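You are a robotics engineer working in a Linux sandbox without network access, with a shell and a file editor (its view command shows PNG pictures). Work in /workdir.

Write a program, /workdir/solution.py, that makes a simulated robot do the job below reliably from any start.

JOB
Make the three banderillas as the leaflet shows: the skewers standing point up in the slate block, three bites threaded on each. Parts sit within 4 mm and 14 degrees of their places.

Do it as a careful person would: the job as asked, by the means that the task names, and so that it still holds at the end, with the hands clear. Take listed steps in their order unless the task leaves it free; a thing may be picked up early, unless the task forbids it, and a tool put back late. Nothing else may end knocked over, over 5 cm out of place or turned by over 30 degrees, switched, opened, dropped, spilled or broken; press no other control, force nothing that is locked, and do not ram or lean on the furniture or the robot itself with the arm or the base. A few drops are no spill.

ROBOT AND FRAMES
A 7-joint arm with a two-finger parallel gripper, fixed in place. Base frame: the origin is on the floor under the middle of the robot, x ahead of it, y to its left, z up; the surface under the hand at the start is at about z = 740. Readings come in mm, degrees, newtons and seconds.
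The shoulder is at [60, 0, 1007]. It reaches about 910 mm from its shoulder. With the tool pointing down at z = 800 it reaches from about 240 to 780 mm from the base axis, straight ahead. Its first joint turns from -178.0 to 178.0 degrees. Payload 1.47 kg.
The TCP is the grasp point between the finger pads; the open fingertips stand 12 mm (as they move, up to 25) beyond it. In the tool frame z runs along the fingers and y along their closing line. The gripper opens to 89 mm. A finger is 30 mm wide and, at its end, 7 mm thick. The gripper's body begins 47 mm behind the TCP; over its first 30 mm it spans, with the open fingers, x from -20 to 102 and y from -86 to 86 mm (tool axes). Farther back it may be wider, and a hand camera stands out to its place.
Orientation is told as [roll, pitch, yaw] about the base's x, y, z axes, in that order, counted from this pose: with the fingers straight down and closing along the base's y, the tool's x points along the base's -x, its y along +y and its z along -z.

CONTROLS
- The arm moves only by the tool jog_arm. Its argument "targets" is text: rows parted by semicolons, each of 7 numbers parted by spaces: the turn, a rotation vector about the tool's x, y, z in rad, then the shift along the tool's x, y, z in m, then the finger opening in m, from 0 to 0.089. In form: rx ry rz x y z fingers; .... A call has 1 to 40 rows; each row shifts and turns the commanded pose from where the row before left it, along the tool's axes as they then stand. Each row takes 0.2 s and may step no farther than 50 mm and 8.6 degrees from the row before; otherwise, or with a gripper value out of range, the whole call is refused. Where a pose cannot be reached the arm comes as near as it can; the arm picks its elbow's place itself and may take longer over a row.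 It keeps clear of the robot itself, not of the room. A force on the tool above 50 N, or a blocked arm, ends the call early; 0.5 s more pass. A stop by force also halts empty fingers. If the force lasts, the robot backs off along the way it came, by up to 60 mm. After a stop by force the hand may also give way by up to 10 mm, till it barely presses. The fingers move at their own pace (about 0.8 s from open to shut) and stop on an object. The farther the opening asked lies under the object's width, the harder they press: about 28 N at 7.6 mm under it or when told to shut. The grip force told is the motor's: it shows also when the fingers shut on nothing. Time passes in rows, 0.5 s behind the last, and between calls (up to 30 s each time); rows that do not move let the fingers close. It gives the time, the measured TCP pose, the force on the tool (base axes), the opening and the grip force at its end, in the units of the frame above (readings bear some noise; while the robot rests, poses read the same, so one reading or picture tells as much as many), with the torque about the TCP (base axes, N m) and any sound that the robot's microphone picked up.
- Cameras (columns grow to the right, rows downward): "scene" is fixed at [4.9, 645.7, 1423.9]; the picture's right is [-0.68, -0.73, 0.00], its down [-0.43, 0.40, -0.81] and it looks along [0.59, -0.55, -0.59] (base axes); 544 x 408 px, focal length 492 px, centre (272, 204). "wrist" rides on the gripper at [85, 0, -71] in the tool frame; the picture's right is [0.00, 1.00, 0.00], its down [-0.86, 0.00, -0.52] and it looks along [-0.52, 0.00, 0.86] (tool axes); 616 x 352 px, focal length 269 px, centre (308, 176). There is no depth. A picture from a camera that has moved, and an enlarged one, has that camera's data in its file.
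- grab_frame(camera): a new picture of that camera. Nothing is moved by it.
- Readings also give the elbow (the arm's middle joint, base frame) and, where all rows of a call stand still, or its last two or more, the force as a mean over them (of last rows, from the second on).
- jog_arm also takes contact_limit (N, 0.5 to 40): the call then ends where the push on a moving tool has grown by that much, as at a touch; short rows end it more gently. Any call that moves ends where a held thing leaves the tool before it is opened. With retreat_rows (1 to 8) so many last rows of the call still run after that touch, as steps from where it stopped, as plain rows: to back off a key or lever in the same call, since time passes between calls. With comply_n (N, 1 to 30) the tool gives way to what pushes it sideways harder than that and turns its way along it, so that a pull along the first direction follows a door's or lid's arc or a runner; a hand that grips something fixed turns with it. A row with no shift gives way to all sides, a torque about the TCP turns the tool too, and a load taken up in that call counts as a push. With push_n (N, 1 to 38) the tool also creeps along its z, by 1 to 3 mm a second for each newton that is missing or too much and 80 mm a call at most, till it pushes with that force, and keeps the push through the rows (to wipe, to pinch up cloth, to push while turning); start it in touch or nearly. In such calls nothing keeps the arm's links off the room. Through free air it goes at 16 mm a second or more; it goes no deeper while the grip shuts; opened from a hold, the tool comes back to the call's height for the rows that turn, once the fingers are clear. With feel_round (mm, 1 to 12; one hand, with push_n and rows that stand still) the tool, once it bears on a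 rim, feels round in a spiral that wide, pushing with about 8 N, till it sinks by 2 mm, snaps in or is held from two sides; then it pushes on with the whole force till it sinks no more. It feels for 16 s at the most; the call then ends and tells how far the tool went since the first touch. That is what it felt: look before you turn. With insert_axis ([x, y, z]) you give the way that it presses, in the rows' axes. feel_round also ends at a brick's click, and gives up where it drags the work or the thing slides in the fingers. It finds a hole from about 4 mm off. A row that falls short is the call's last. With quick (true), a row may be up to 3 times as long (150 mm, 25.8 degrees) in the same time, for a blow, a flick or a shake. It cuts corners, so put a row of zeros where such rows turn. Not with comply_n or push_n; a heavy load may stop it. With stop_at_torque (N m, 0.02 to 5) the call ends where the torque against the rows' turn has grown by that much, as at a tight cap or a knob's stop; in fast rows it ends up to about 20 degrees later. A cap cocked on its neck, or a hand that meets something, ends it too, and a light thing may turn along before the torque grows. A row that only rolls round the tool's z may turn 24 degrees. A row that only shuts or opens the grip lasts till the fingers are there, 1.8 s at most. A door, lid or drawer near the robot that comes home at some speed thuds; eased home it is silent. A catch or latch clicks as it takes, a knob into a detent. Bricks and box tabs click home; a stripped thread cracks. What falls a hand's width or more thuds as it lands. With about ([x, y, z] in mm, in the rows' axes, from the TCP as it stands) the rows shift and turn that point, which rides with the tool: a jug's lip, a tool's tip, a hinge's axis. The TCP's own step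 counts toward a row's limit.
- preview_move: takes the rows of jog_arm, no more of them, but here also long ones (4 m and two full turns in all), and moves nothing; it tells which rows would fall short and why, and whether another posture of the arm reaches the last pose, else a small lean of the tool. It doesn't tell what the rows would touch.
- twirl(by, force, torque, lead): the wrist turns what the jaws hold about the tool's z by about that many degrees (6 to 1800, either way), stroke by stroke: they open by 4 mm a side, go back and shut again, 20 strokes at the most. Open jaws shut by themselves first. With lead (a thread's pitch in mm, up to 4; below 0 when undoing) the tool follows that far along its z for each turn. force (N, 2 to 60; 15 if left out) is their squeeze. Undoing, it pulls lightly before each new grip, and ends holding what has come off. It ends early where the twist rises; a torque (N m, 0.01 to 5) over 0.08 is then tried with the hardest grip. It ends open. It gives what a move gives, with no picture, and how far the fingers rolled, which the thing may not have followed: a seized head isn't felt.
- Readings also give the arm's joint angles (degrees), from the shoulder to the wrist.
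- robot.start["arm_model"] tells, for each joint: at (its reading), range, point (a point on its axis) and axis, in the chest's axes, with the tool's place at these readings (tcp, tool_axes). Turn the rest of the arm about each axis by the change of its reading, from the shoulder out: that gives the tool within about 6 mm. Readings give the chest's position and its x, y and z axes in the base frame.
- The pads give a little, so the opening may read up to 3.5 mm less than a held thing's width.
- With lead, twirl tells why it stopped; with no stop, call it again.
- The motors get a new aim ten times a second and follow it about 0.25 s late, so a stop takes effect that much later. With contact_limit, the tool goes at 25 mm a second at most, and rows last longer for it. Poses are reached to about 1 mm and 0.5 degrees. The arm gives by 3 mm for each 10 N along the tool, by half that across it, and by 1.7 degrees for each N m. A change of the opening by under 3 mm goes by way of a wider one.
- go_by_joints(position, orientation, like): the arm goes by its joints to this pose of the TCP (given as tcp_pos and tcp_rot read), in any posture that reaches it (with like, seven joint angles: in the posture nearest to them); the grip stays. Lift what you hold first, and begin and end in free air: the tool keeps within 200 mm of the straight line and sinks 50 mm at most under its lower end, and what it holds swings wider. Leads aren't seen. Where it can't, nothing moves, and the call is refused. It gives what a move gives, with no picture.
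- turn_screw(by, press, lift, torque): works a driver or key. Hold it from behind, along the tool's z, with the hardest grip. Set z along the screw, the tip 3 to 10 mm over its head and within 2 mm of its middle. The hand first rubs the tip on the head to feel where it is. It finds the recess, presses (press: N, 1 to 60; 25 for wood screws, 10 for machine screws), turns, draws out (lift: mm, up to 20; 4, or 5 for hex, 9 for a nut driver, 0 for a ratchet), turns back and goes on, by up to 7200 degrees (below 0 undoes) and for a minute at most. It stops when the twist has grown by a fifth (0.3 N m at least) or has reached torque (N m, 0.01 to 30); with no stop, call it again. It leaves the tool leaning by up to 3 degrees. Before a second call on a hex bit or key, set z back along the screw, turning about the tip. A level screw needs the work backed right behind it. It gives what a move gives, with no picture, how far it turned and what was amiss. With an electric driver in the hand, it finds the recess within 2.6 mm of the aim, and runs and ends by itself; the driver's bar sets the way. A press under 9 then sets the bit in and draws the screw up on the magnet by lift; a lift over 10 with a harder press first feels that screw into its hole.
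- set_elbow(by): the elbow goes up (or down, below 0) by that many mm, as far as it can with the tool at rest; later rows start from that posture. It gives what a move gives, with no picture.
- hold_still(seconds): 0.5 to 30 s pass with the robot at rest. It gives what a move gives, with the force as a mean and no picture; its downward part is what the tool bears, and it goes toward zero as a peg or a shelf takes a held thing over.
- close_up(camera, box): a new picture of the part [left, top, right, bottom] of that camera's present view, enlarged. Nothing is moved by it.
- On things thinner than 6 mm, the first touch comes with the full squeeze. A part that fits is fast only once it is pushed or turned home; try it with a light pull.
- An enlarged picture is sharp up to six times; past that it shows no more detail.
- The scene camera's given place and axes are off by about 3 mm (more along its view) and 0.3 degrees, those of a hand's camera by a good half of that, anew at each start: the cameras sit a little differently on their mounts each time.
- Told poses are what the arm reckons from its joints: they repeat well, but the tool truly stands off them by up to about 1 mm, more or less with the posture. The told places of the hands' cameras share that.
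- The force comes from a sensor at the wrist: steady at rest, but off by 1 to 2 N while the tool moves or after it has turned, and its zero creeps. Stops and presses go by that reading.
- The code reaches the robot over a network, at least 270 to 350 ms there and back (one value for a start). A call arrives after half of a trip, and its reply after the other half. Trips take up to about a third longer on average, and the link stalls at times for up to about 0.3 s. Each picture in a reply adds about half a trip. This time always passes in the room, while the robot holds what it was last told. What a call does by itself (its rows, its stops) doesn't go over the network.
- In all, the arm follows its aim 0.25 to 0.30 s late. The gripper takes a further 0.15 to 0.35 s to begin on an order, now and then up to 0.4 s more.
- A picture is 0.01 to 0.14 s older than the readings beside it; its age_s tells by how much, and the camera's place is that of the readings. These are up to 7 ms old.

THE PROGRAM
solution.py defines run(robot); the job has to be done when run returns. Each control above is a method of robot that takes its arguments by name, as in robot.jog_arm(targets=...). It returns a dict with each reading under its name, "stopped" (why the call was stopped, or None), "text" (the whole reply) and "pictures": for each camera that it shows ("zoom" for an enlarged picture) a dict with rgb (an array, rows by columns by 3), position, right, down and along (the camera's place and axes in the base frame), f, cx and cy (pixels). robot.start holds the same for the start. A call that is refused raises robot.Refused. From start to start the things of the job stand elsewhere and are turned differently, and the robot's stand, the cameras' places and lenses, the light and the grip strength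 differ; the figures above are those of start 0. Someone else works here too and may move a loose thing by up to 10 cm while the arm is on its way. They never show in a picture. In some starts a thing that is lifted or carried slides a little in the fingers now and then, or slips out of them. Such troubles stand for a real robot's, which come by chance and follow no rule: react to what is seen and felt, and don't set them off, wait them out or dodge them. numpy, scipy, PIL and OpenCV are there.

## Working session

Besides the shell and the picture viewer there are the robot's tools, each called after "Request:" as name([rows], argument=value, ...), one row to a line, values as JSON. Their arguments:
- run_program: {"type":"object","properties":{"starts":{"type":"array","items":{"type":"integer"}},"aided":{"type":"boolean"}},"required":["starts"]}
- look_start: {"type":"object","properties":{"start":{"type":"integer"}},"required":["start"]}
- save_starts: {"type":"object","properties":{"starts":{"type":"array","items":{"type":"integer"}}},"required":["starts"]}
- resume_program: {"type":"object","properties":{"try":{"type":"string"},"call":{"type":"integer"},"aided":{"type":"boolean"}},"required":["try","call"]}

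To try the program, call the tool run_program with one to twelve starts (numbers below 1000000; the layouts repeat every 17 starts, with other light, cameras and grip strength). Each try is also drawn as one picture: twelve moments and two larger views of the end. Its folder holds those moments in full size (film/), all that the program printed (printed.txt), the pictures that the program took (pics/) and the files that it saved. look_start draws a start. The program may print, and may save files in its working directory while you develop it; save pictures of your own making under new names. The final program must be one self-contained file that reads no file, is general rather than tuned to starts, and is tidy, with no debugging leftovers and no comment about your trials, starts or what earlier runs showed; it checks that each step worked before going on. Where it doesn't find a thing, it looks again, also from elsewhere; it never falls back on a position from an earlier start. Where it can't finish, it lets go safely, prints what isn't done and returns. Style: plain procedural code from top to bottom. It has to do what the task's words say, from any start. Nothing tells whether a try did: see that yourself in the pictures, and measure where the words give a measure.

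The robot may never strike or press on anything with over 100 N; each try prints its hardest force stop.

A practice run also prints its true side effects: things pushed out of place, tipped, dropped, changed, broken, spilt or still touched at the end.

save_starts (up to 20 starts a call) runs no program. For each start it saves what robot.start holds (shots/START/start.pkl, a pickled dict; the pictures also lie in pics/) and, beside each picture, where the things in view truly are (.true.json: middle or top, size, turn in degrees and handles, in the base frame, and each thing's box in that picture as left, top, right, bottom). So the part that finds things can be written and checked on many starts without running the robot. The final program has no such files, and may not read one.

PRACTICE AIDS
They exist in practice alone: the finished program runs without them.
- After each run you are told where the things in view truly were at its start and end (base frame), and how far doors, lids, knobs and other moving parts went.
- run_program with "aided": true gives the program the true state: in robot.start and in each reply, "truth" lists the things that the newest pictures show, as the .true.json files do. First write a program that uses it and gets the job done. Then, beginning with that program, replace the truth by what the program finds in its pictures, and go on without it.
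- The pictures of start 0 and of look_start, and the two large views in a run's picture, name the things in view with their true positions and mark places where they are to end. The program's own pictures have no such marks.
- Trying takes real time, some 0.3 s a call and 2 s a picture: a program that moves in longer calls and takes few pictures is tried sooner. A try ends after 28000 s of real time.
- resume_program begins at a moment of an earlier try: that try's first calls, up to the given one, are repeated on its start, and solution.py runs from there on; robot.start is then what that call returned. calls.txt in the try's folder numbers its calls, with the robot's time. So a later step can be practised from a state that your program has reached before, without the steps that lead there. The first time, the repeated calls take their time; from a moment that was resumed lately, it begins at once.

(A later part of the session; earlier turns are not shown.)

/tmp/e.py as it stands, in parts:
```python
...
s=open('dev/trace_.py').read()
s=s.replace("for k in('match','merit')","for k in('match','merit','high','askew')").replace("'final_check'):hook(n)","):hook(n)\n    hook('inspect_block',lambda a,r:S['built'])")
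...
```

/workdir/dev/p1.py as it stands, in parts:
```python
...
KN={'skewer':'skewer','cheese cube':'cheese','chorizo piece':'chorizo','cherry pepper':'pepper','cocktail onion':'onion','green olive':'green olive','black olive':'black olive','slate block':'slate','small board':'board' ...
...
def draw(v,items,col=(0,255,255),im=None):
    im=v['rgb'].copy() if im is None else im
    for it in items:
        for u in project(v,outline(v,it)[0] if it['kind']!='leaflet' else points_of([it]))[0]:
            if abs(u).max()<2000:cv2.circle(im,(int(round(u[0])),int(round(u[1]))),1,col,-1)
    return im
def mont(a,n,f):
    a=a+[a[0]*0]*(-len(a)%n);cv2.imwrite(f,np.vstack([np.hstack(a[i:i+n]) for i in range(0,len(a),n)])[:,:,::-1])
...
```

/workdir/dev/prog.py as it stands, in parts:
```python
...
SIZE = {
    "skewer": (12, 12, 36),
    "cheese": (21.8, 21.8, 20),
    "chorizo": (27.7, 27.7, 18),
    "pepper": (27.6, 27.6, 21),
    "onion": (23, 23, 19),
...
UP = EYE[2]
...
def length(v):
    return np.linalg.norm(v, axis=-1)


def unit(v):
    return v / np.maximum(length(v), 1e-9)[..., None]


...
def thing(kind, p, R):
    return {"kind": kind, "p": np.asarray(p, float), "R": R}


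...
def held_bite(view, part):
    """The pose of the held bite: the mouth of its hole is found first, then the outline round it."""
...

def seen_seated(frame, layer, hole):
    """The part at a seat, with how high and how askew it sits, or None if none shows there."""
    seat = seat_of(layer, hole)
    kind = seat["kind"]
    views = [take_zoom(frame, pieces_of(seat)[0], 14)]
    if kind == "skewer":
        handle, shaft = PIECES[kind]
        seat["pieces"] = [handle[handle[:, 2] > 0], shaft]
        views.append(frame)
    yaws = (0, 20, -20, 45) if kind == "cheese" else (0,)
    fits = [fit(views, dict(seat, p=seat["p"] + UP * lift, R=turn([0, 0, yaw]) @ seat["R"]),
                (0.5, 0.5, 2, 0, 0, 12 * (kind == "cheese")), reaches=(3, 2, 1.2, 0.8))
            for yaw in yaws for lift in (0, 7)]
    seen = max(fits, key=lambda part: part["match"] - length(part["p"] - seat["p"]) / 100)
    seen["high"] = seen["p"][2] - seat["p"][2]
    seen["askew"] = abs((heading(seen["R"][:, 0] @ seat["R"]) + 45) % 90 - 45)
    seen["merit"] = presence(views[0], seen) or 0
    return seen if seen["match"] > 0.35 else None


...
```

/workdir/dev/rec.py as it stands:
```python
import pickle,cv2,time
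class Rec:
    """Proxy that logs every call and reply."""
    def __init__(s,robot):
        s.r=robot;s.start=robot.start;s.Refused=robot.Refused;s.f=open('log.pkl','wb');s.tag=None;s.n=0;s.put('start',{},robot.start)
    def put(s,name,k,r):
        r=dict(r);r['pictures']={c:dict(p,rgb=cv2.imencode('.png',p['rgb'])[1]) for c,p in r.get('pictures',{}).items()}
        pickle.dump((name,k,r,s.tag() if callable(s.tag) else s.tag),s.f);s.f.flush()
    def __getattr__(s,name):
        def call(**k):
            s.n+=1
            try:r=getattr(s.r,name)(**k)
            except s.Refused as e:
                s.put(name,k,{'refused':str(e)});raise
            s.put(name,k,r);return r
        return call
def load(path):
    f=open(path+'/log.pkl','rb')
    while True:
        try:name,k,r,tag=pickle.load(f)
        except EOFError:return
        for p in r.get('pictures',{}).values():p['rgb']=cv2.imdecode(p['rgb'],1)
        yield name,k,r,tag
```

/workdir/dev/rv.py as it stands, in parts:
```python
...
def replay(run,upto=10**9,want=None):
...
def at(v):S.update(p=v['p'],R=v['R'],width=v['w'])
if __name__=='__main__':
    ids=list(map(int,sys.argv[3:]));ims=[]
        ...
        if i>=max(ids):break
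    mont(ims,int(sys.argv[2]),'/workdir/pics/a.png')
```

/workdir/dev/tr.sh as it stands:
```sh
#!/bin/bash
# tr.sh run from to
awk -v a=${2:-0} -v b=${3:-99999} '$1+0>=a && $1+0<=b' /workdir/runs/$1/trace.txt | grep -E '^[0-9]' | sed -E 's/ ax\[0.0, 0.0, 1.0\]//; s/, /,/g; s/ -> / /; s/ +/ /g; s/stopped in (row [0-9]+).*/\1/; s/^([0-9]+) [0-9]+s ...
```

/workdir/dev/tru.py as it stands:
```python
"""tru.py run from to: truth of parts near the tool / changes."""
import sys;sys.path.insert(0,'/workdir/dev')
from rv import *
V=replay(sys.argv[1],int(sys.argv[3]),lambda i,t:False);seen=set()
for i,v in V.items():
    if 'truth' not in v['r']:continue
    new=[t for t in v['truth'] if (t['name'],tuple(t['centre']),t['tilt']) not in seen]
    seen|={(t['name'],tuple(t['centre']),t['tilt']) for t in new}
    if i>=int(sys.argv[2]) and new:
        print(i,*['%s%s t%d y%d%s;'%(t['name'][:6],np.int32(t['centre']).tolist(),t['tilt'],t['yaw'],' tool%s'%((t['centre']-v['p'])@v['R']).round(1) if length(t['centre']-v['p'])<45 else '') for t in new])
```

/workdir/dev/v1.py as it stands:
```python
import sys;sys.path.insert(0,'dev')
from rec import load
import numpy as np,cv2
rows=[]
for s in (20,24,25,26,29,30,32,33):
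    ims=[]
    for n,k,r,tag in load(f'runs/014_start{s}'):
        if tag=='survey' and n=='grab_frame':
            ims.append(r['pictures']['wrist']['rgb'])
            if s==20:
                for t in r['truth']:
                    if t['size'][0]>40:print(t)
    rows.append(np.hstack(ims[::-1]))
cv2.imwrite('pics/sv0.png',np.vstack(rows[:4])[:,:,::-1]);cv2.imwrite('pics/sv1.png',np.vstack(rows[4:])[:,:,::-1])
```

Request:
run_program(starts=[0,3], aided=true)

```text
start 0: the program ran to its end; ended at 638 s after 381 calls; force stops 0; side effects: none; picture: runs/022_start0/film.png
truly, at the start (base frame, mm): slate block middle [412.0, 88.0, 756.0], turned 147.0 degrees; skewer middle [666.0, 247.0, 746.0], turned 87.0 degrees; cheese cube middle [671.0, 378.0, 750.0], turned 39.0 degrees; cherry pepper middle [458.0, 381.0, 760.0], turned 58.0 degrees; green olive middle [582.0, 116.0, 753.0], turned -57.0 degrees; skewer middle [755.0, -63.0, 746.0], turned 111.0 degrees; chorizo piece middle [888.0, -94.0, 749.0], turned 174.0 degrees; cocktail onion middle [711.0, 190.0, 749.0], turned 10.0 degrees; black olive middle [660.0, -332.0, 751.0], turned -42.0 degrees; skewer middle [709.0, -227.0, 746.0], turned 82.0 degrees; cheese cube middle [616.0, 51.0, 750.0], turned 89.0 degrees; cherry pepper middle [492.0, -94.0, 750.0], turned 55.0 degrees; green olive middle [534.0, -343.0, 753.0], turned 166.0 degrees; small board middle [595.0, -180.0, 745.0], turned -90.0 degrees
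truly, at the end (base frame, mm): slate block middle [412.0, 88.0, 756.0], turned 147.0 degrees; skewer middle [479.0, 45.0, 814.0], turned -123.0 degrees; cheese cube middle [346.0, 131.0, 798.0], turned -33.0 degrees; cherry pepper middle [344.0, 131.0, 818.0], turned 11.0 degrees; green olive middle [479.0, 46.0, 842.0], turned -63.0 degrees; skewer middle [345.0, 131.0, 814.0], turned -123.0 degrees; chorizo piece middle [412.0, 88.0, 797.0], turned 68.0 degrees; cocktail onion middle [411.0, 88.0, 815.0], turned -20.0 degrees; black olive middle [412.0, 88.0, 836.0], turned -11.0 degrees; skewer middle [412.0, 88.0, 814.0], turned -123.0 degrees; cheese cube middle [479.0, 44.0, 798.0], turned 57.0 degrees; cherry pepper middle [480.0, 45.0, 818.0], turned 95.0 degrees; green olive middle [344.0, 130.0, 842.0], turned 180.0 degrees; small board middle [495.0, 344.0, 745.0], turned -109.0 degrees

start 3: the program ran to its end; ended at 872 s after 491 calls; force stops 0; side effects: none; picture: runs/022_start3/film.png
truly, at the start (base frame, mm): slate block middle [548.0, -29.0, 756.0], turned -99.0 degrees; skewer middle [699.0, 242.0, 746.0], turned 85.0 degrees; cheese cube middle [692.0, 9.0, 750.0], turned -2.0 degrees; cherry pepper middle [754.0, 198.0, 750.0], turned 157.0 degrees; green olive middle [434.0, 62.0, 753.0], turned 58.0 degrees; skewer middle [751.0, -218.0, 746.0], turned 81.0 degrees; chorizo piece middle [644.0, 35.0, 749.0], turned -125.0 degrees; cocktail onion middle [729.0, 55.0, 749.0], turned -85.0 degrees; black olive middle [659.0, -73.0, 751.0], turned 30.0 degrees; skewer middle [670.0, -345.0, 746.0], turned 83.0 degrees; cheese cube middle [636.0, -305.0, 751.0], turned 139.0 degrees; cherry pepper middle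 [742.0, -87.0, 750.0], turned -53.0 degrees; green olive middle [721.0, -216.0, 750.0], turned 9.0 degrees; small board middle [595.0, 240.0, 745.0], turned -90.0 degrees
truly, at the end (base frame, mm): slate block middle [548.0, -29.0, 756.0], turned -99.0 degrees; skewer middle [560.0, 50.0, 814.0], turned -8.0 degrees; cheese cube middle [536.0, -109.0, 798.0], turned -8.0 degrees; cherry pepper middle [560.0, 50.0, 818.0], turned 149.0 degrees; green olive middle [536.0, -109.0, 842.0], turned 140.0 degrees; skewer middle [536.0, -108.0, 814.0], turned 81.0 degrees; chorizo piece middle [548.0, -29.0, 797.0], turned 135.0 degrees; cocktail onion middle [547.0, -29.0, 815.0], turned -77.0 degrees; black olive middle [549.0, -30.0, 836.0], turned 87.0 degrees; skewer middle [548.0, -29.0, 814.0], turned -9.0 degrees; cheese cube middle [560.0, 50.0, 798.0], turned -98.0 degrees; cherry pepper middle [536.0, -108.0, 818.0], turned -47.0 degrees; green olive middle [559.0, 51.0, 842.0], turned 134.0 degrees; small board middle [595.0, 240.0, 745.0], turned -90.0 degrees
```

```bash
cd /workdir; mkdir -p keep; cp dev/prog.py keep/v1.py; rm dev/INSPECT; cat > dev/odd.sh <<'E'
#!/bin/bash
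for r in "$@"; do echo "== $r"; /workdir/dev/tr.sh $r | grep -E "False|None|STOP|END|park|make_room|square_up|Error|cpu|loose" | grep -v "lower False" | cut -c1-${W:-140}; done
E
chmod +x dev/odd.sh; dev/odd.sh 022_start0 022_start3; for r in 022_start0 022_start3; do dev/tr.sh $r | grep seen_seated | sed -E 's/ seen_seated//; s/\[.*\] yaw[-0-9]*//; s/ olive//; s/ as0.00//' | awk '{printf "%s %s %s %s %s; ",substr($2,1,3),substr($3,4),substr($4,3),substr($5,3,4),substr($6,3,3)}'; echo; done
```

```text
== 022_start0
21 loose +ske(670,290L) che(620,50) bla(660,-330) gre(580,120) ske(710,-180L) gre(530,-340) pep(490,-90) cho(890,-90) oni(710,190) ske(740,-
25 loose +pep(460,380) che(670,380) - zooms 2
50 seen_seated None 
52 seen_seated None 
53 seen_seated None 
94 seen_seated None 
96 seen_seated None 
98 seen_seated None 
122 seen_seated None 
124 seen_seated None 
126 seen_seated None 
140 plan_seat None 
140 lower_onto_seat False 
142 plan_parking {p=[697.6,55.8,773.0] R=(y-175 t-30 r0) above=[5,31,0,115,0,3,0]} 
146 park None 
149 seen_seated None 
151 seen_seated None 
153 seen_seated None 
154 add_part[1,2] False 
177 seen_seated None 
179 seen_seated None 
181 seen_seated None 
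226 seen_seated None 
228 seen_seated None 
230 seen_seated None 
237 pick False w42.0
237 add_part[2,2] False 
241 loose +pep(480,300) -pep(460,380) zooms 2
241 add_part[2,2] False 
270 seen_seated None 
272 seen_seated None 
274 seen_seated None 
320 seen_seated None 
322 seen_seated None 
352 seen_seated None 
381 END built [4,4,4] cpu 38
== 022_start3
24 loose +oni(730,50) pep(740,-90) ske(760,-170L) che(630,-310L) che(690,10) gre(720,-220L) cho(640,30) bla(660,-70) pep(750,200) ske(670,-3
29 loose +gre(430,60) ske(700,280L) - zooms 3
54 travel False q[129,-1,-130,158,-170,54,176] plan[24,17,0,110,0,27,0]
76 seen_seated None 
77 seen_seated None 
79 seen_seated None 
104 seen_seated None 
106 seen_seated None 
108 seen_seated None 
127 STOP [535.4,-108.5,819.9] F[0.0,0.2,0.6] row 17
134 seen_seated None 
136 seen_seated None 
138 seen_seated None 
162 seen_seated None 
164 seen_seated None 
166 seen_seated None 
197 STOP [545.9,-28.7,906.2] F[-0.2,0.1,1.2] row 7
203 STOP [546.4,-28.2,906.3] F[-0.1,-0.1,0.6] row 6
209 STOP [548.4,-28.4,906.5] F[-0.2,0.0,1.0] row 5
216 lower_onto_seat False 
218 plan_parking {p=[676.3,-287.4,774.5] R=(y155 t-38 r0) above=[-25,37,0,110,0,-6,0]} 
222 park None 
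225 seen_seated None 
227 seen_seated None 
229 seen_seated None 
230 add_part[1,1] False 
246 STOP [546.0,-28.8,818.7] F[-0.1,-0.1,0.8] row 17
266 STOP [532.2,-108.1,837.8] F[-0.2,-0.4,2.0] row 13
273 seen_seated None 
275 seen_seated None 
277 seen_seated None 
302 seen_seated None 
304 seen_seated None 
306 seen_seated None 
354 seen_seated None 
356 seen_seated None 
369 travel False q[-30,51,26,77,-54,56,-87] plan[35,21,0,145,65,-58,-14]
369 travel False q[-30,51,26,77,-54,56,-87] plan[35,21,0,145,65,-58,-14]
369 travel False q[-30,51,26,77,-54,56,-87] plan[35,21,0,145,65,-58,-14]
369 travel False q[-30,51,26,77,-54,56,-87] plan[35,21,0,145,65,-58,-14]
369 travel False q[-30,51,26,77,-54,56,-87] plan[35,21,0,145,65,-58,-14]
369 travel False q[-30,51,26,77,-54,56,-87] plan[35,21,0,145,65,-58,-14]
369 travel False q[-30,51,26,77,-54,56,-87] plan[35,21,0,145,65,-58,-14]
369 travel False q[-30,51,26,77,-54,56,-87] plan[35,21,0,145,65,-58,-14]
369 travel False q[-30,51,26,77,-54,56,-87] plan[35,21,0,145,65,-58,-14]
369 travel False q[-30,51,26,77,-54,56,-87] plan[35,21,0,145,65,-58,-14]
369 lower_onto_seat False 
371 plan_parking {p=[699.0,-232.6,774.0] R=(y-109 t36 r0) above=[-9,59,0,56,-36,75,-66]} 
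375 park None 
379 seen_seated None 
381 seen_seated None 
382 add_part[3,2] False 
386 loose +gre(700,-230L) -gre(690,-240L) zooms 2
394 travel False q[-24,57,-8,59,33,71,69] plan[34,21,1,145,65,-59,-14]
394 travel False q[-24,57,-8,59,33,71,69] plan[34,21,1,145,65,-59,-14]
394 travel False q[-24,57,-8,59,33,71,69] plan[34,21,1,145,65,-59,-14]
394 travel False q[-24,57,-8,59,33,71,69] plan[34,21,1,145,65,-59,-14]
394 travel False q[-24,57,-8,59,33,71,69] plan[34,21,1,145,65,-59,-14]
394 travel False q[-24,57,-8,59,33,71,69] plan[34,21,1,145,65,-59,-14]
394 travel False q[-24,57,-8,59,33,71,69] plan[34,21,1,145,65,-59,-14]
394 travel False q[-24,57,-8,59,33,71,69] plan[34,21,1,145,65,-59,-14]
394 travel False q[-24,57,-8,59,33,71,69] plan[34,21,1,145,65,-59,-14]
394 travel False q[-24,57,-8,59,33,71,69] plan[34,21,1,145,65,-59,-14]
394 lower_onto_seat False 
396 plan_parking {p=[699.0,-232.6,773.7] R=(y-109 t36 r0) above=[-8,60,-1,56,-36,75,-66]} 
400 park None 
404 seen_seated None 
406 seen_seated None 
407 add_part[3,2] False 
418 travel False q[-14,56,2,60,-28,70,-70] plan[34,21,1,145,65,-59,-14]
418 travel False q[-14,56,2,60,-28,70,-70] plan[34,21,1,145,65,-59,-14]
418 travel False q[-14,56,2,60,-28,70,-70] plan[34,21,1,145,65,-59,-14]
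418 travel False q[-14,56,2,60,-28,70,-70] plan[34,21,1,145,65,-59,-14]
418 travel False q[-14,56,2,60,-28,70,-70] plan[34,21,1,145,65,-59,-14]
418 travel False q[-14,56,2,60,-28,70,-70] plan[34,21,1,145,65,-59,-14]
418 travel False q[-14,56,2,60,-28,70,-70] plan[34,21,1,145,65,-59,-14]
418 travel False q[-14,56,2,60,-28,70,-70] plan[34,21,1,145,65,-59,-14]
418 travel False q[-14,56,2,60,-28,70,-70] plan[34,21,1,145,65,-59,-14]
418 travel False q[-14,56,2,60,-28,70,-70] plan[34,21,1,145,65,-59,-14]
418 lower_onto_seat False 
420 plan_parking {p=[639.6,-155.3,770.7] R=(y165 t26 r0) above=[-15,67,0,38,0,102,0]} 
424 park None 
428 seen_seated None 
430 seen_seated None 
431 add_part[3,2] False 
459 seen_seated None 
491 END built [4,4,4] cpu 113
ske .61 0.87 0.78 ; Non    ; ske .59 0.98 -0.3 ; Non    ; Non    ; ske .60 0.91 0.35 ; ske .65 0.89 0.10 ; Non    ; ske .56 0.98 -0.4 ; Non    ; ske .56 0.95 -0.0 ; Non    ; ske .66 0.95 -0.2 ; che .94 0.96 -1.1 0.0; Non    ; che .86 0.86 -0.0 0.3; Non    ; ske .56 0.95 -0.0 ; Non    ; ske .64 0.95 -0.1 ; Non    ; che .87 0.86 0.09 0.1; Non    ; ske .57 0.95 -0.0 ; Non    ; ske .65 0.95 -0.1 ; che .90 0.96 -0.7 0.3; Non    ; che .87 0.86 0.12 0.2; Non    ; ske .59 0.95 0.13 ; Non    ; che .84 0.93 -0.6 0.3; cho .73 0.73 -0.6 ; pep .53 0.79 -1.0 ; Non    ; pep .81 0.94 -1.3 ; Non    ; cho .85 0.97 -0.1 ; Non    ; che .85 0.93 -0.7 0.5; pep .51 0.87 -1.4 ; Non    ; pep .82 0.94 -1.3 ; Non    ; cho .87 0.97 -0.1 ; Non    ; pep .80 0.95 0.42 ; oni .67 0.92 0.25 ; gre .68 0.93 -1.9 ; gre .66 0.95 -2.3 ; Non    ; oni .73 0.95 -1.0 ; Non    ; pep .80 0.95 0.32 ; gre .73 0.95 -2.2 ; gre .67 0.95 -2.2 ; Non    ; oni .72 0.95 -1.1 ; gre .63 0.95 1.31 ; bla .65 0.84 3.48 ; gre .63 0.95 -1.3 ; bla .74 0.91 0.13 ; gre .65 0.95 1.51 ; 
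ske .66 0.74 -0.1 ; ske .65 0.94 -0.4 ; Non    ; Non    ; ske .61 0.98 0.14 ; Non    ; ske .63 0.95 -0.3 ; ske .68 0.85 -1.8 ; Non    ; ske .61 0.95 0.24 ; Non    ; ske .66 0.98 -0.3 ; Non    ; ske .68 0.93 -1.0 ; che .94 0.97 -0.7 0.0; Non    ; che .91 0.94 1.53 0.8; Non    ; ske .65 0.98 0.00 ; Non    ; ske .70 0.00 -0.6 ; che .89 0.93 -1.0 0.1; Non    ; che .88 0.91 1.50 0.5; Non    ; ske .64 0.98 0.39 ; Non    ; che .85 0.96 -0.3 0.7; Non    ; che .92 0.94 1.33 0.5; Non    ; ske .61 0.98 0.14 ; Non    ; che .63 0.00 -0.6 0.0; cho .67 0.85 -0.2 ; pep .54 0.92 -1.0 ; Non    ; pep .85 0.97 0.51 ; Non    ; cho .81 0.91 0.64 ; Non    ; che .60 0.00 -0.4 0.0; pep .48 0.91 -0.0 ; Non    ; pep .72 0.95 0.29 ; Non    ; cho .85 0.95 0.47 ; Non    ; pep .79 0.95 0.27 ; oni .73 0.91 0.63 ; gre .61 0.97 -1.1 ; gre .69 0.95 1.03 ; Non    ; oni .71 0.95 0.28 ; Non    ; pep .70 0.95 0.34 ; gre .70 0.94 1.15 ; Non    ; oni .73 0.95 -0.1 ; Non    ; pep .75 0.95 0.29 ; gre .68 0.94 1.20 ; Non    ; oni .73 0.95 -0.1 ; Non    ; pep .75 0.95 0.15 ; gre .69 0.93 0.75 ; Non    ; oni .73 0.95 -0.1 ; Non    ; pep .76 0.95 0.25 ; gre .60 0.92 -1.6 ; gre .68 0.93 0.98 ; Non    ; oni .72 0.95 -0.0 ; gre .54 0.95 -1.9 ; bla .52 0.65 -2.4 ; gre .71 0.93 0.88 ; bla .58 0.89 0.76 ; gre .55 0.95 -2.0 ; 
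```

View /workdir/runs/022_start3/film.png

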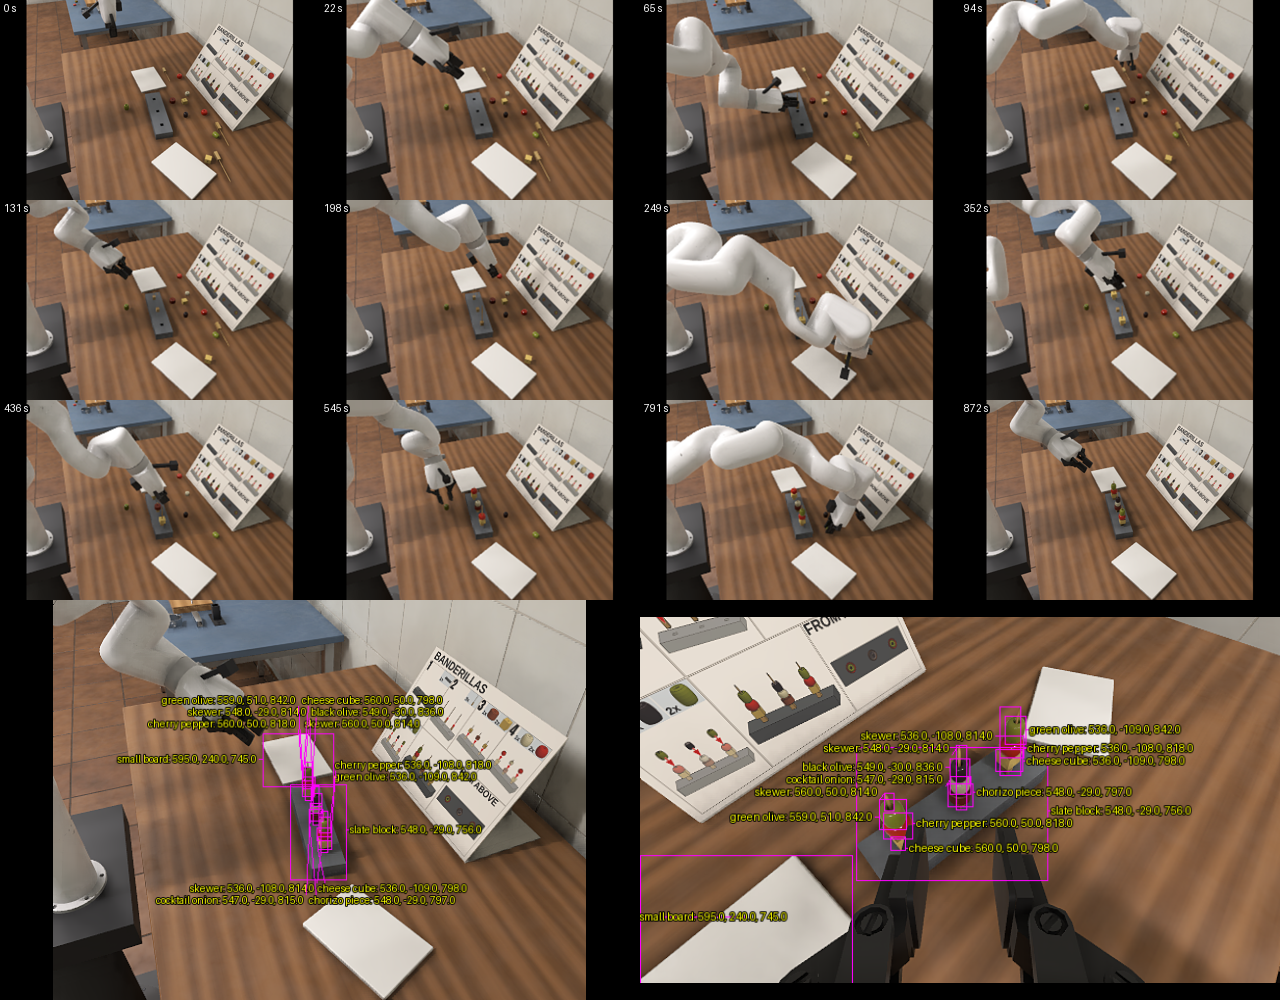

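```bash
cd /workdir; dev/tr.sh 022_start0 130 141; dev/tr.sh 022_start3 33 56;  dev/tr.sh 022_start3 168 217 | grep -v "update_slate\|plan_seat" | cut -c1-140; python dev/tru.py 022_start3 175 210 | cut -c1-100 | awk 'NR%2'
```

```text
130 look_closely True cheese[670.1,378.2,750.0] yaw39 ma0.90 me1.42
130 plan_pick {cost=1.36 p=[668.6,377.0,770.1] R=(y-140 t-30 r0) above=[32,43,0,94,15,14,-21] opening=35.80 direct=True} 
131 travel True q[21,44,12,94,-8,13,-5] plan[32,43,0,94,15,14,-21]
133 fit cheese[670.4,378.0,750.0] yaw39 ma0.93 me1.42 
135 lower True err[-0.1,-0.6,0.2] F[-0.2,0.0,-0.2]
137 pick True w22.0
137 plan_seat {cost=1.47 yaw=90 short=0 above=[41,-4,-8,128,-12,84,161]} 
140 measure_held True cheese[-11.2,-0.6,20.5] ax[0.49,0.0,-0.87] yaw0 w22.0 {h=0.65 m=0.64 n=51 c=0.64}
140 update_slate True slate[413.1,88.4,756.1] yaw147 ma0.77
140 plan_seat None 
140 lower_onto_seat False 
34 look_closely True skewer[675.6,-300.9,746.0] ax[-0.12,-0.99,0.0] yaw-96 ma0.89 me0.93
34 plan_pick {cost=5.11 p=[673.4,-319.7,769.0] R=(y83 t15 r0) above=[-32,67,1,38,13,82,62] opening=17.00 direct=True} 
35 travel True q[-27,68,-16,37,28,84,58] plan[-32,67,1,38,13,82,62]
37 fit skewer[676.3,-302.5,746.0] ax[-0.12,-0.99,0.0] yaw-96 ma0.74 me0.93 
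39 lower True err[0.6,0.0,0.3] F[-0.2,0.0,-0.1]
41 pick True w12.0
41 plan_seat {cost=3.64 yaw=270 short=6 above=[61,74,-53,156,16,-82,62]} 
43 travel True q[110,-24,-117,159,-175,66,157] plan[61,74,-53,156,16,-82,62]
45 measure_held True skewer[-14.6,-0.2,27.7] ax[0.96,-0.0,-0.27] yaw0 w12.0 {m=0.80 n=1 c=0.80}
45 update_slate True slate[550.1,-31.0,756.6] yaw81 ma0.83
45 plan_seat {cost=3.12 yaw=270 short=2 above=[58,70,-52,156,14,-82,58]} 
46 travel True q[108,-24,-116,158,-175,64,157] plan[58,70,-52,156,14,-82,58]
48 measure_held True skewer[-15.7,-0.5,28.1] ax[0.96,-0.0,-0.27] yaw0 w12.0 {m=0.80 n=1 c=0.80}
48 update_slate True slate[549.4,-30.9,756.5] yaw81 ma0.87
49 lower True err[-0.2,0.2,0.6] F[-0.1,0.2,-0.1]
50 lower True err[-0.2,0.6,0.5] F[-0.6,0.4,2.4]
50 lower_onto_seat True 
53 seen_seated skewer[549.4,-30.3,770.4] yaw81 ma0.66 me0.74 hi-0.11 as0.00 
54 release_at_seat True 
54 add_part[0,1] True 
54 travel False q[129,-1,-130,158,-170,54,176] plan[24,17,0,110,0,27,0]
55 take_posture True [26,17,-3,110,2,27,-1]
170 look_closely True chorizo[643.7,34.7,749.0] yaw0 ma0.84 me1.35
170 plan_pick {cost=0.91 p=[643.2,33.2,770.1] R=(y-105 t-30 r0) above=[-6,31,1,105,42,46,-110] opening=41.70 direct=True} 
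173 fit chorizo[643.8,34.1,749.0] yaw-1 ma0.83 me1.35 
175 lower True err[-0.1,0.2,-0.4] F[0.2,0.0,-0.2]
177 pick True w26.1
180 measure_held True chorizo[-12.5,-0.3,19.9] ax[0.76,-0.0,-0.65] yaw0 w26.1 {h=0.84 m=0.75 n=51 c=0.75}
181 travel True q[-65,-19,65,144,-70,16,109] plan[9,-7,-4,143,-85,32,115]
183 measure_held True chorizo[-14.3,-0.1,22.9] ax[0.59,-0.0,-0.8] yaw77 w26.1 {h=0.85 m=0.71 n=51 c=0.70}
186 measure_held True chorizo[-13.9,-0.7,20.8] ax[0.78,-0.0,-0.63] yaw0 w26.1 {h=0.82 m=0.66 n=51 c=0.66}
189 measure_held True chorizo[-12.6,-0.7,20.8] ax[0.71,-0.0,-0.7] yaw79 w26.1 {h=0.87 m=0.78 n=51 c=0.78}
190 travel True q[-90,-32,76,135,-108,-18,137] plan[-18,-9,12,144,-87,11,101]
192 measure_held True chorizo[-12.2,1.7,20.5] ax[0.66,0.0,-0.75] yaw78 w26.1 {h=0.87 m=0.84 n=51 c=0.84}
193 travel True q[-99,-40,79,130,-111,-30,142] plan[-9,-8,3,144,-70,12,84]
195 measure_held True chorizo[-11.7,-0.2,20.2] ax[0.65,-0.0,-0.76] yaw78 w26.1 {h=0.84 m=0.83 n=51 c=0.83}
196 lower True err[-0.4,0.1,0.2] F[0.0,-0.1,-0.3]
197 STOP [545.9,-28.7,906.2] F[-0.2,0.1,1.2] row 7
197 lower False err[-0.4,-0.8,8.0] F[-0.2,0.1,1.2]
199 travel True q[-100,-40,80,129,-110,-31,142] plan[-1,-8,-4,144,-70,13,83]
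201 measure_held True chorizo[-11.1,-0.4,20.3] ax[0.64,-0.0,-0.77] yaw78 w26.1 {h=0.89 m=0.86 n=51 c=0.86}
202 lower True err[-0.1,-0.1,-0.2] F[0.0,0.1,0.1]
203 STOP [546.4,-28.2,906.3] F[-0.1,-0.1,0.6] row 6
203 lower False err[0.5,-0.3,8.4] F[-0.1,-0.1,0.6]
205 travel True q[-101,-42,80,128,-110,-33,142] plan[-5,-8,0,144,-67,13,81]
207 measure_held True chorizo[-11.0,-0.4,20.1] ax[0.64,-0.0,-0.76] yaw78 w26.1 {h=0.84 m=0.86 n=51 c=0.86}
208 lower True err[0.1,0.4,-0.6] F[0.1,0.1,-0.1]
209 STOP [548.4,-28.4,906.5] F[-0.2,0.0,1.0] row 5
209 lower False err[1.0,-0.3,8.7] F[-0.2,0.0,1.0]
211 travel True q[-101,-42,80,129,-110,-33,141] plan[-7,-8,2,145,-67,12,81]
213 measure_held True chorizo[-12.1,-0.6,19.2] ax[0.77,-0.0,-0.64] yaw0 w26.1 {h=0.84 m=0.88 n=51 c=0.88}
216 measure_held True chorizo[-13.3,-0.8,22.6] ax[0.59,-0.0,-0.8] yaw77 w26.1 {h=0.86 m=0.75 n=51 c=0.74}
216 lower_onto_seat False 
177 choriz[644, 35, 790] t0 y-126 tool[-8.2 -0.1 19.1];
181 choriz[549, -30, 908] t20 y120 tool[-8.4  0.  19.1];
184 choriz[551, -31, 912] t7 y136 tool[-8.2 -0.3 18.7];
188 choriz[549, -31, 910] t21 y135 tool[-9.1 -0.1 18.1];
191 choriz[549, -34, 909] t16 y135 tool[-9.3  5.  19.3];
193 choriz[550, -33, 908] t11 y135 tool[-9.7  0.7 18.6];
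197 choriz[550, -31, 886] t11 y136 tool[-9.6  0.5 18.4]; skewer[548, -29, 814] t0 y-9;
199 choriz[551, -31, 907] t11 y136 tool[-9.7  1.1 19.4];
201 choriz[551, -30, 907] t11 y136 tool[-10.    0.2  19.1];
203 choriz[551, -31, 886] t10 y135 tool[-9.   0.8 18.9];
208 choriz[552, -30, 891] t10 y135 tool[-9.2  0.4 18.7];
210 choriz[552, -30, 907] t10 y135 tool[-9.8  0.6 19.2];
```

```bash
cd /workdir; cat > dev/held.py <<'E'
"""Collect first-gate zooms of held bites: cache in /tmp/held.pkl"""
import sys,pickle,os;sys.path.insert(0,'/workdir/dev')
from rv import *
def collect(runs):
    C=pickle.load(open('/tmp/held.pkl','rb')) if os.path.exists('/tmp/held.pkl') else {}
    for run in runs:
        if run in C:continue
        L=open(f'/workdir/runs/{run}/trace.txt').read().split('\n');ids={};first=False
        for l in L:
            if ' pick -> True' in l:first=True
            if 'plan_parking' in l or 'lower_onto_seat' in l:first=False
            m=re.match(r'(\d+) .*measure_held -> \w+ ([a-z ]+)\[',l)
            if m and first:ids[int(m[1])]=m[2];first=False
        V=replay(run,max(ids),lambda i,t:i in ids);C[run]=[]
        for i,k in ids.items():
            v=V[i]
            if k=='skewer' or 'lower_onto' not in v['tag']:continue
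            T=[t for t in v['truth'] if KN.get(t['name'])==k]
            v['t']=min(T,key=lambda t:length(t['centre']-v['p'])) if T else None;v['kind']=k;v['run']=run;C[run].append(v)
    pickle.dump(C,open('/tmp/held.pkl','wb'))
    return [v for r in runs for v in C[r]]
def nominal(v):
    R=v['R'];y=R[:,1];x=unit(np.cross(y,UP));return thing(v['kind'],v['t']['centre'],np.column_stack([x,np.cross(UP,x),UP]))
if __name__=='__main__':
    D=sorted(collect(sys.argv[1:]),key=lambda v:v['kind']);ims=[]
    for v in D:
        at(v);n=nominal(v);s=held_bite(v,n);s.pop('pieces',0);f=unit(np.cross(UP,v['R'][:,1]));h=SIZE[v['kind']][2]/2
        print(v['run'][-2:],v['i'],v['kind'][:5],'tilt%d'%v['t']['tilt'],'w',v['w'],'d',((s['p']-n['p'])@np.column_stack([f,v['R'][:,1],UP])).round(1),'pitch %.0f roll %.0f'%tuple(np.degrees(s['R'][:,2]@np.column_stack([f,v['R'][:,1]]))),'m%.2f'%s['match'])
        im=draw(v,[s])[:,130:490].copy();cv2.putText(im,str(v['i']),(5,20),0,.7,(0,255,0),2);ims.append(im)
    mont([im for im,v in zip(ims,D) if v['kind']!='cheese'][:15],5,'/workdir/pics/a.png')
E
python dev/held.py 022_start0 022_start3
```

```text
t0 367 black tilt1 w 19.6 d [-0.7 -0.1  0.7] pitch -1 roll -0 m0.70
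t3 475 black tilt0 w 19.5 d [0.7 0.2 0. ] pitch -0 roll -1 m0.65
t0 112 chees tilt1 w 22.0 d [-0.3 -0.8  0.5] pitch 3 roll 0 m0.59
t0 140 chees tilt0 w 22.0 d [-1.5 -0.4 -0.2] pitch 1 roll 0 m0.61
t0 167 chees tilt0 w 22.0 d [-0.9 -0.6 -0.4] pitch -0 roll 0 m0.60
t3 124 chees tilt1 w 21.9 d [ 0.5  0.2 -0.4] pitch -0 roll -0 m0.60
t3 152 chees tilt180 w 21.9 d [-0.4 -0.8 -0.7] pitch -2 roll -0 m0.63
t0 195 chori tilt0 w 28.1 d [-1.4 -0.4  0.1] pitch 0 roll 0 m0.72
t3 180 chori tilt0 w 26.1 d [-2.2 -0.6 -3. ] pitch 9 roll -0 m0.74
t3 243 chori tilt0 w 26.1 d [-0.  -0.4  0.9] pitch 1 roll -0 m0.73
t0 309 green tilt0 w 20.8 d [-1.5  0.3  0.3] pitch 3 roll 0 m0.63
t0 338 green tilt0 w 21.2 d [-3.  -0.1 -2.6] pitch 4 roll 0 m0.68
t3 340 green tilt2 w 21.3 d [-0.4 -0.1  0.6] pitch 4 roll -1 m0.80
t3 445 green tilt4 w 20.7 d [ 1.8 -1.3 -3. ] pitch -8 roll -1 m0.73
t0 288 onion tilt1 w 21.6 d [-1.2 -0.9  0.2] pitch 1 roll 0 m0.74
t3 320 onion tilt1 w 21.3 d [ 0.  -0.   0.1] pitch 1 roll -0 m0.79
t0 216 peppe tilt0 w 25.6 d [-1.  -0.2  0.2] pitch 1 roll 1 m0.56
t0 254 peppe tilt1 w 26.8 d [-2.1 -1.2 -3.2] pitch 2 roll -1 m0.69
t3 263 peppe tilt0 w 27.3 d [-0.2 -0.1 -0. ] pitch 1 roll -0 m0.68
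t3 292 peppe tilt1 w 27.3 d [ 0.2 -0.5 -0.1] pitch 1 roll -0 m0.64
```

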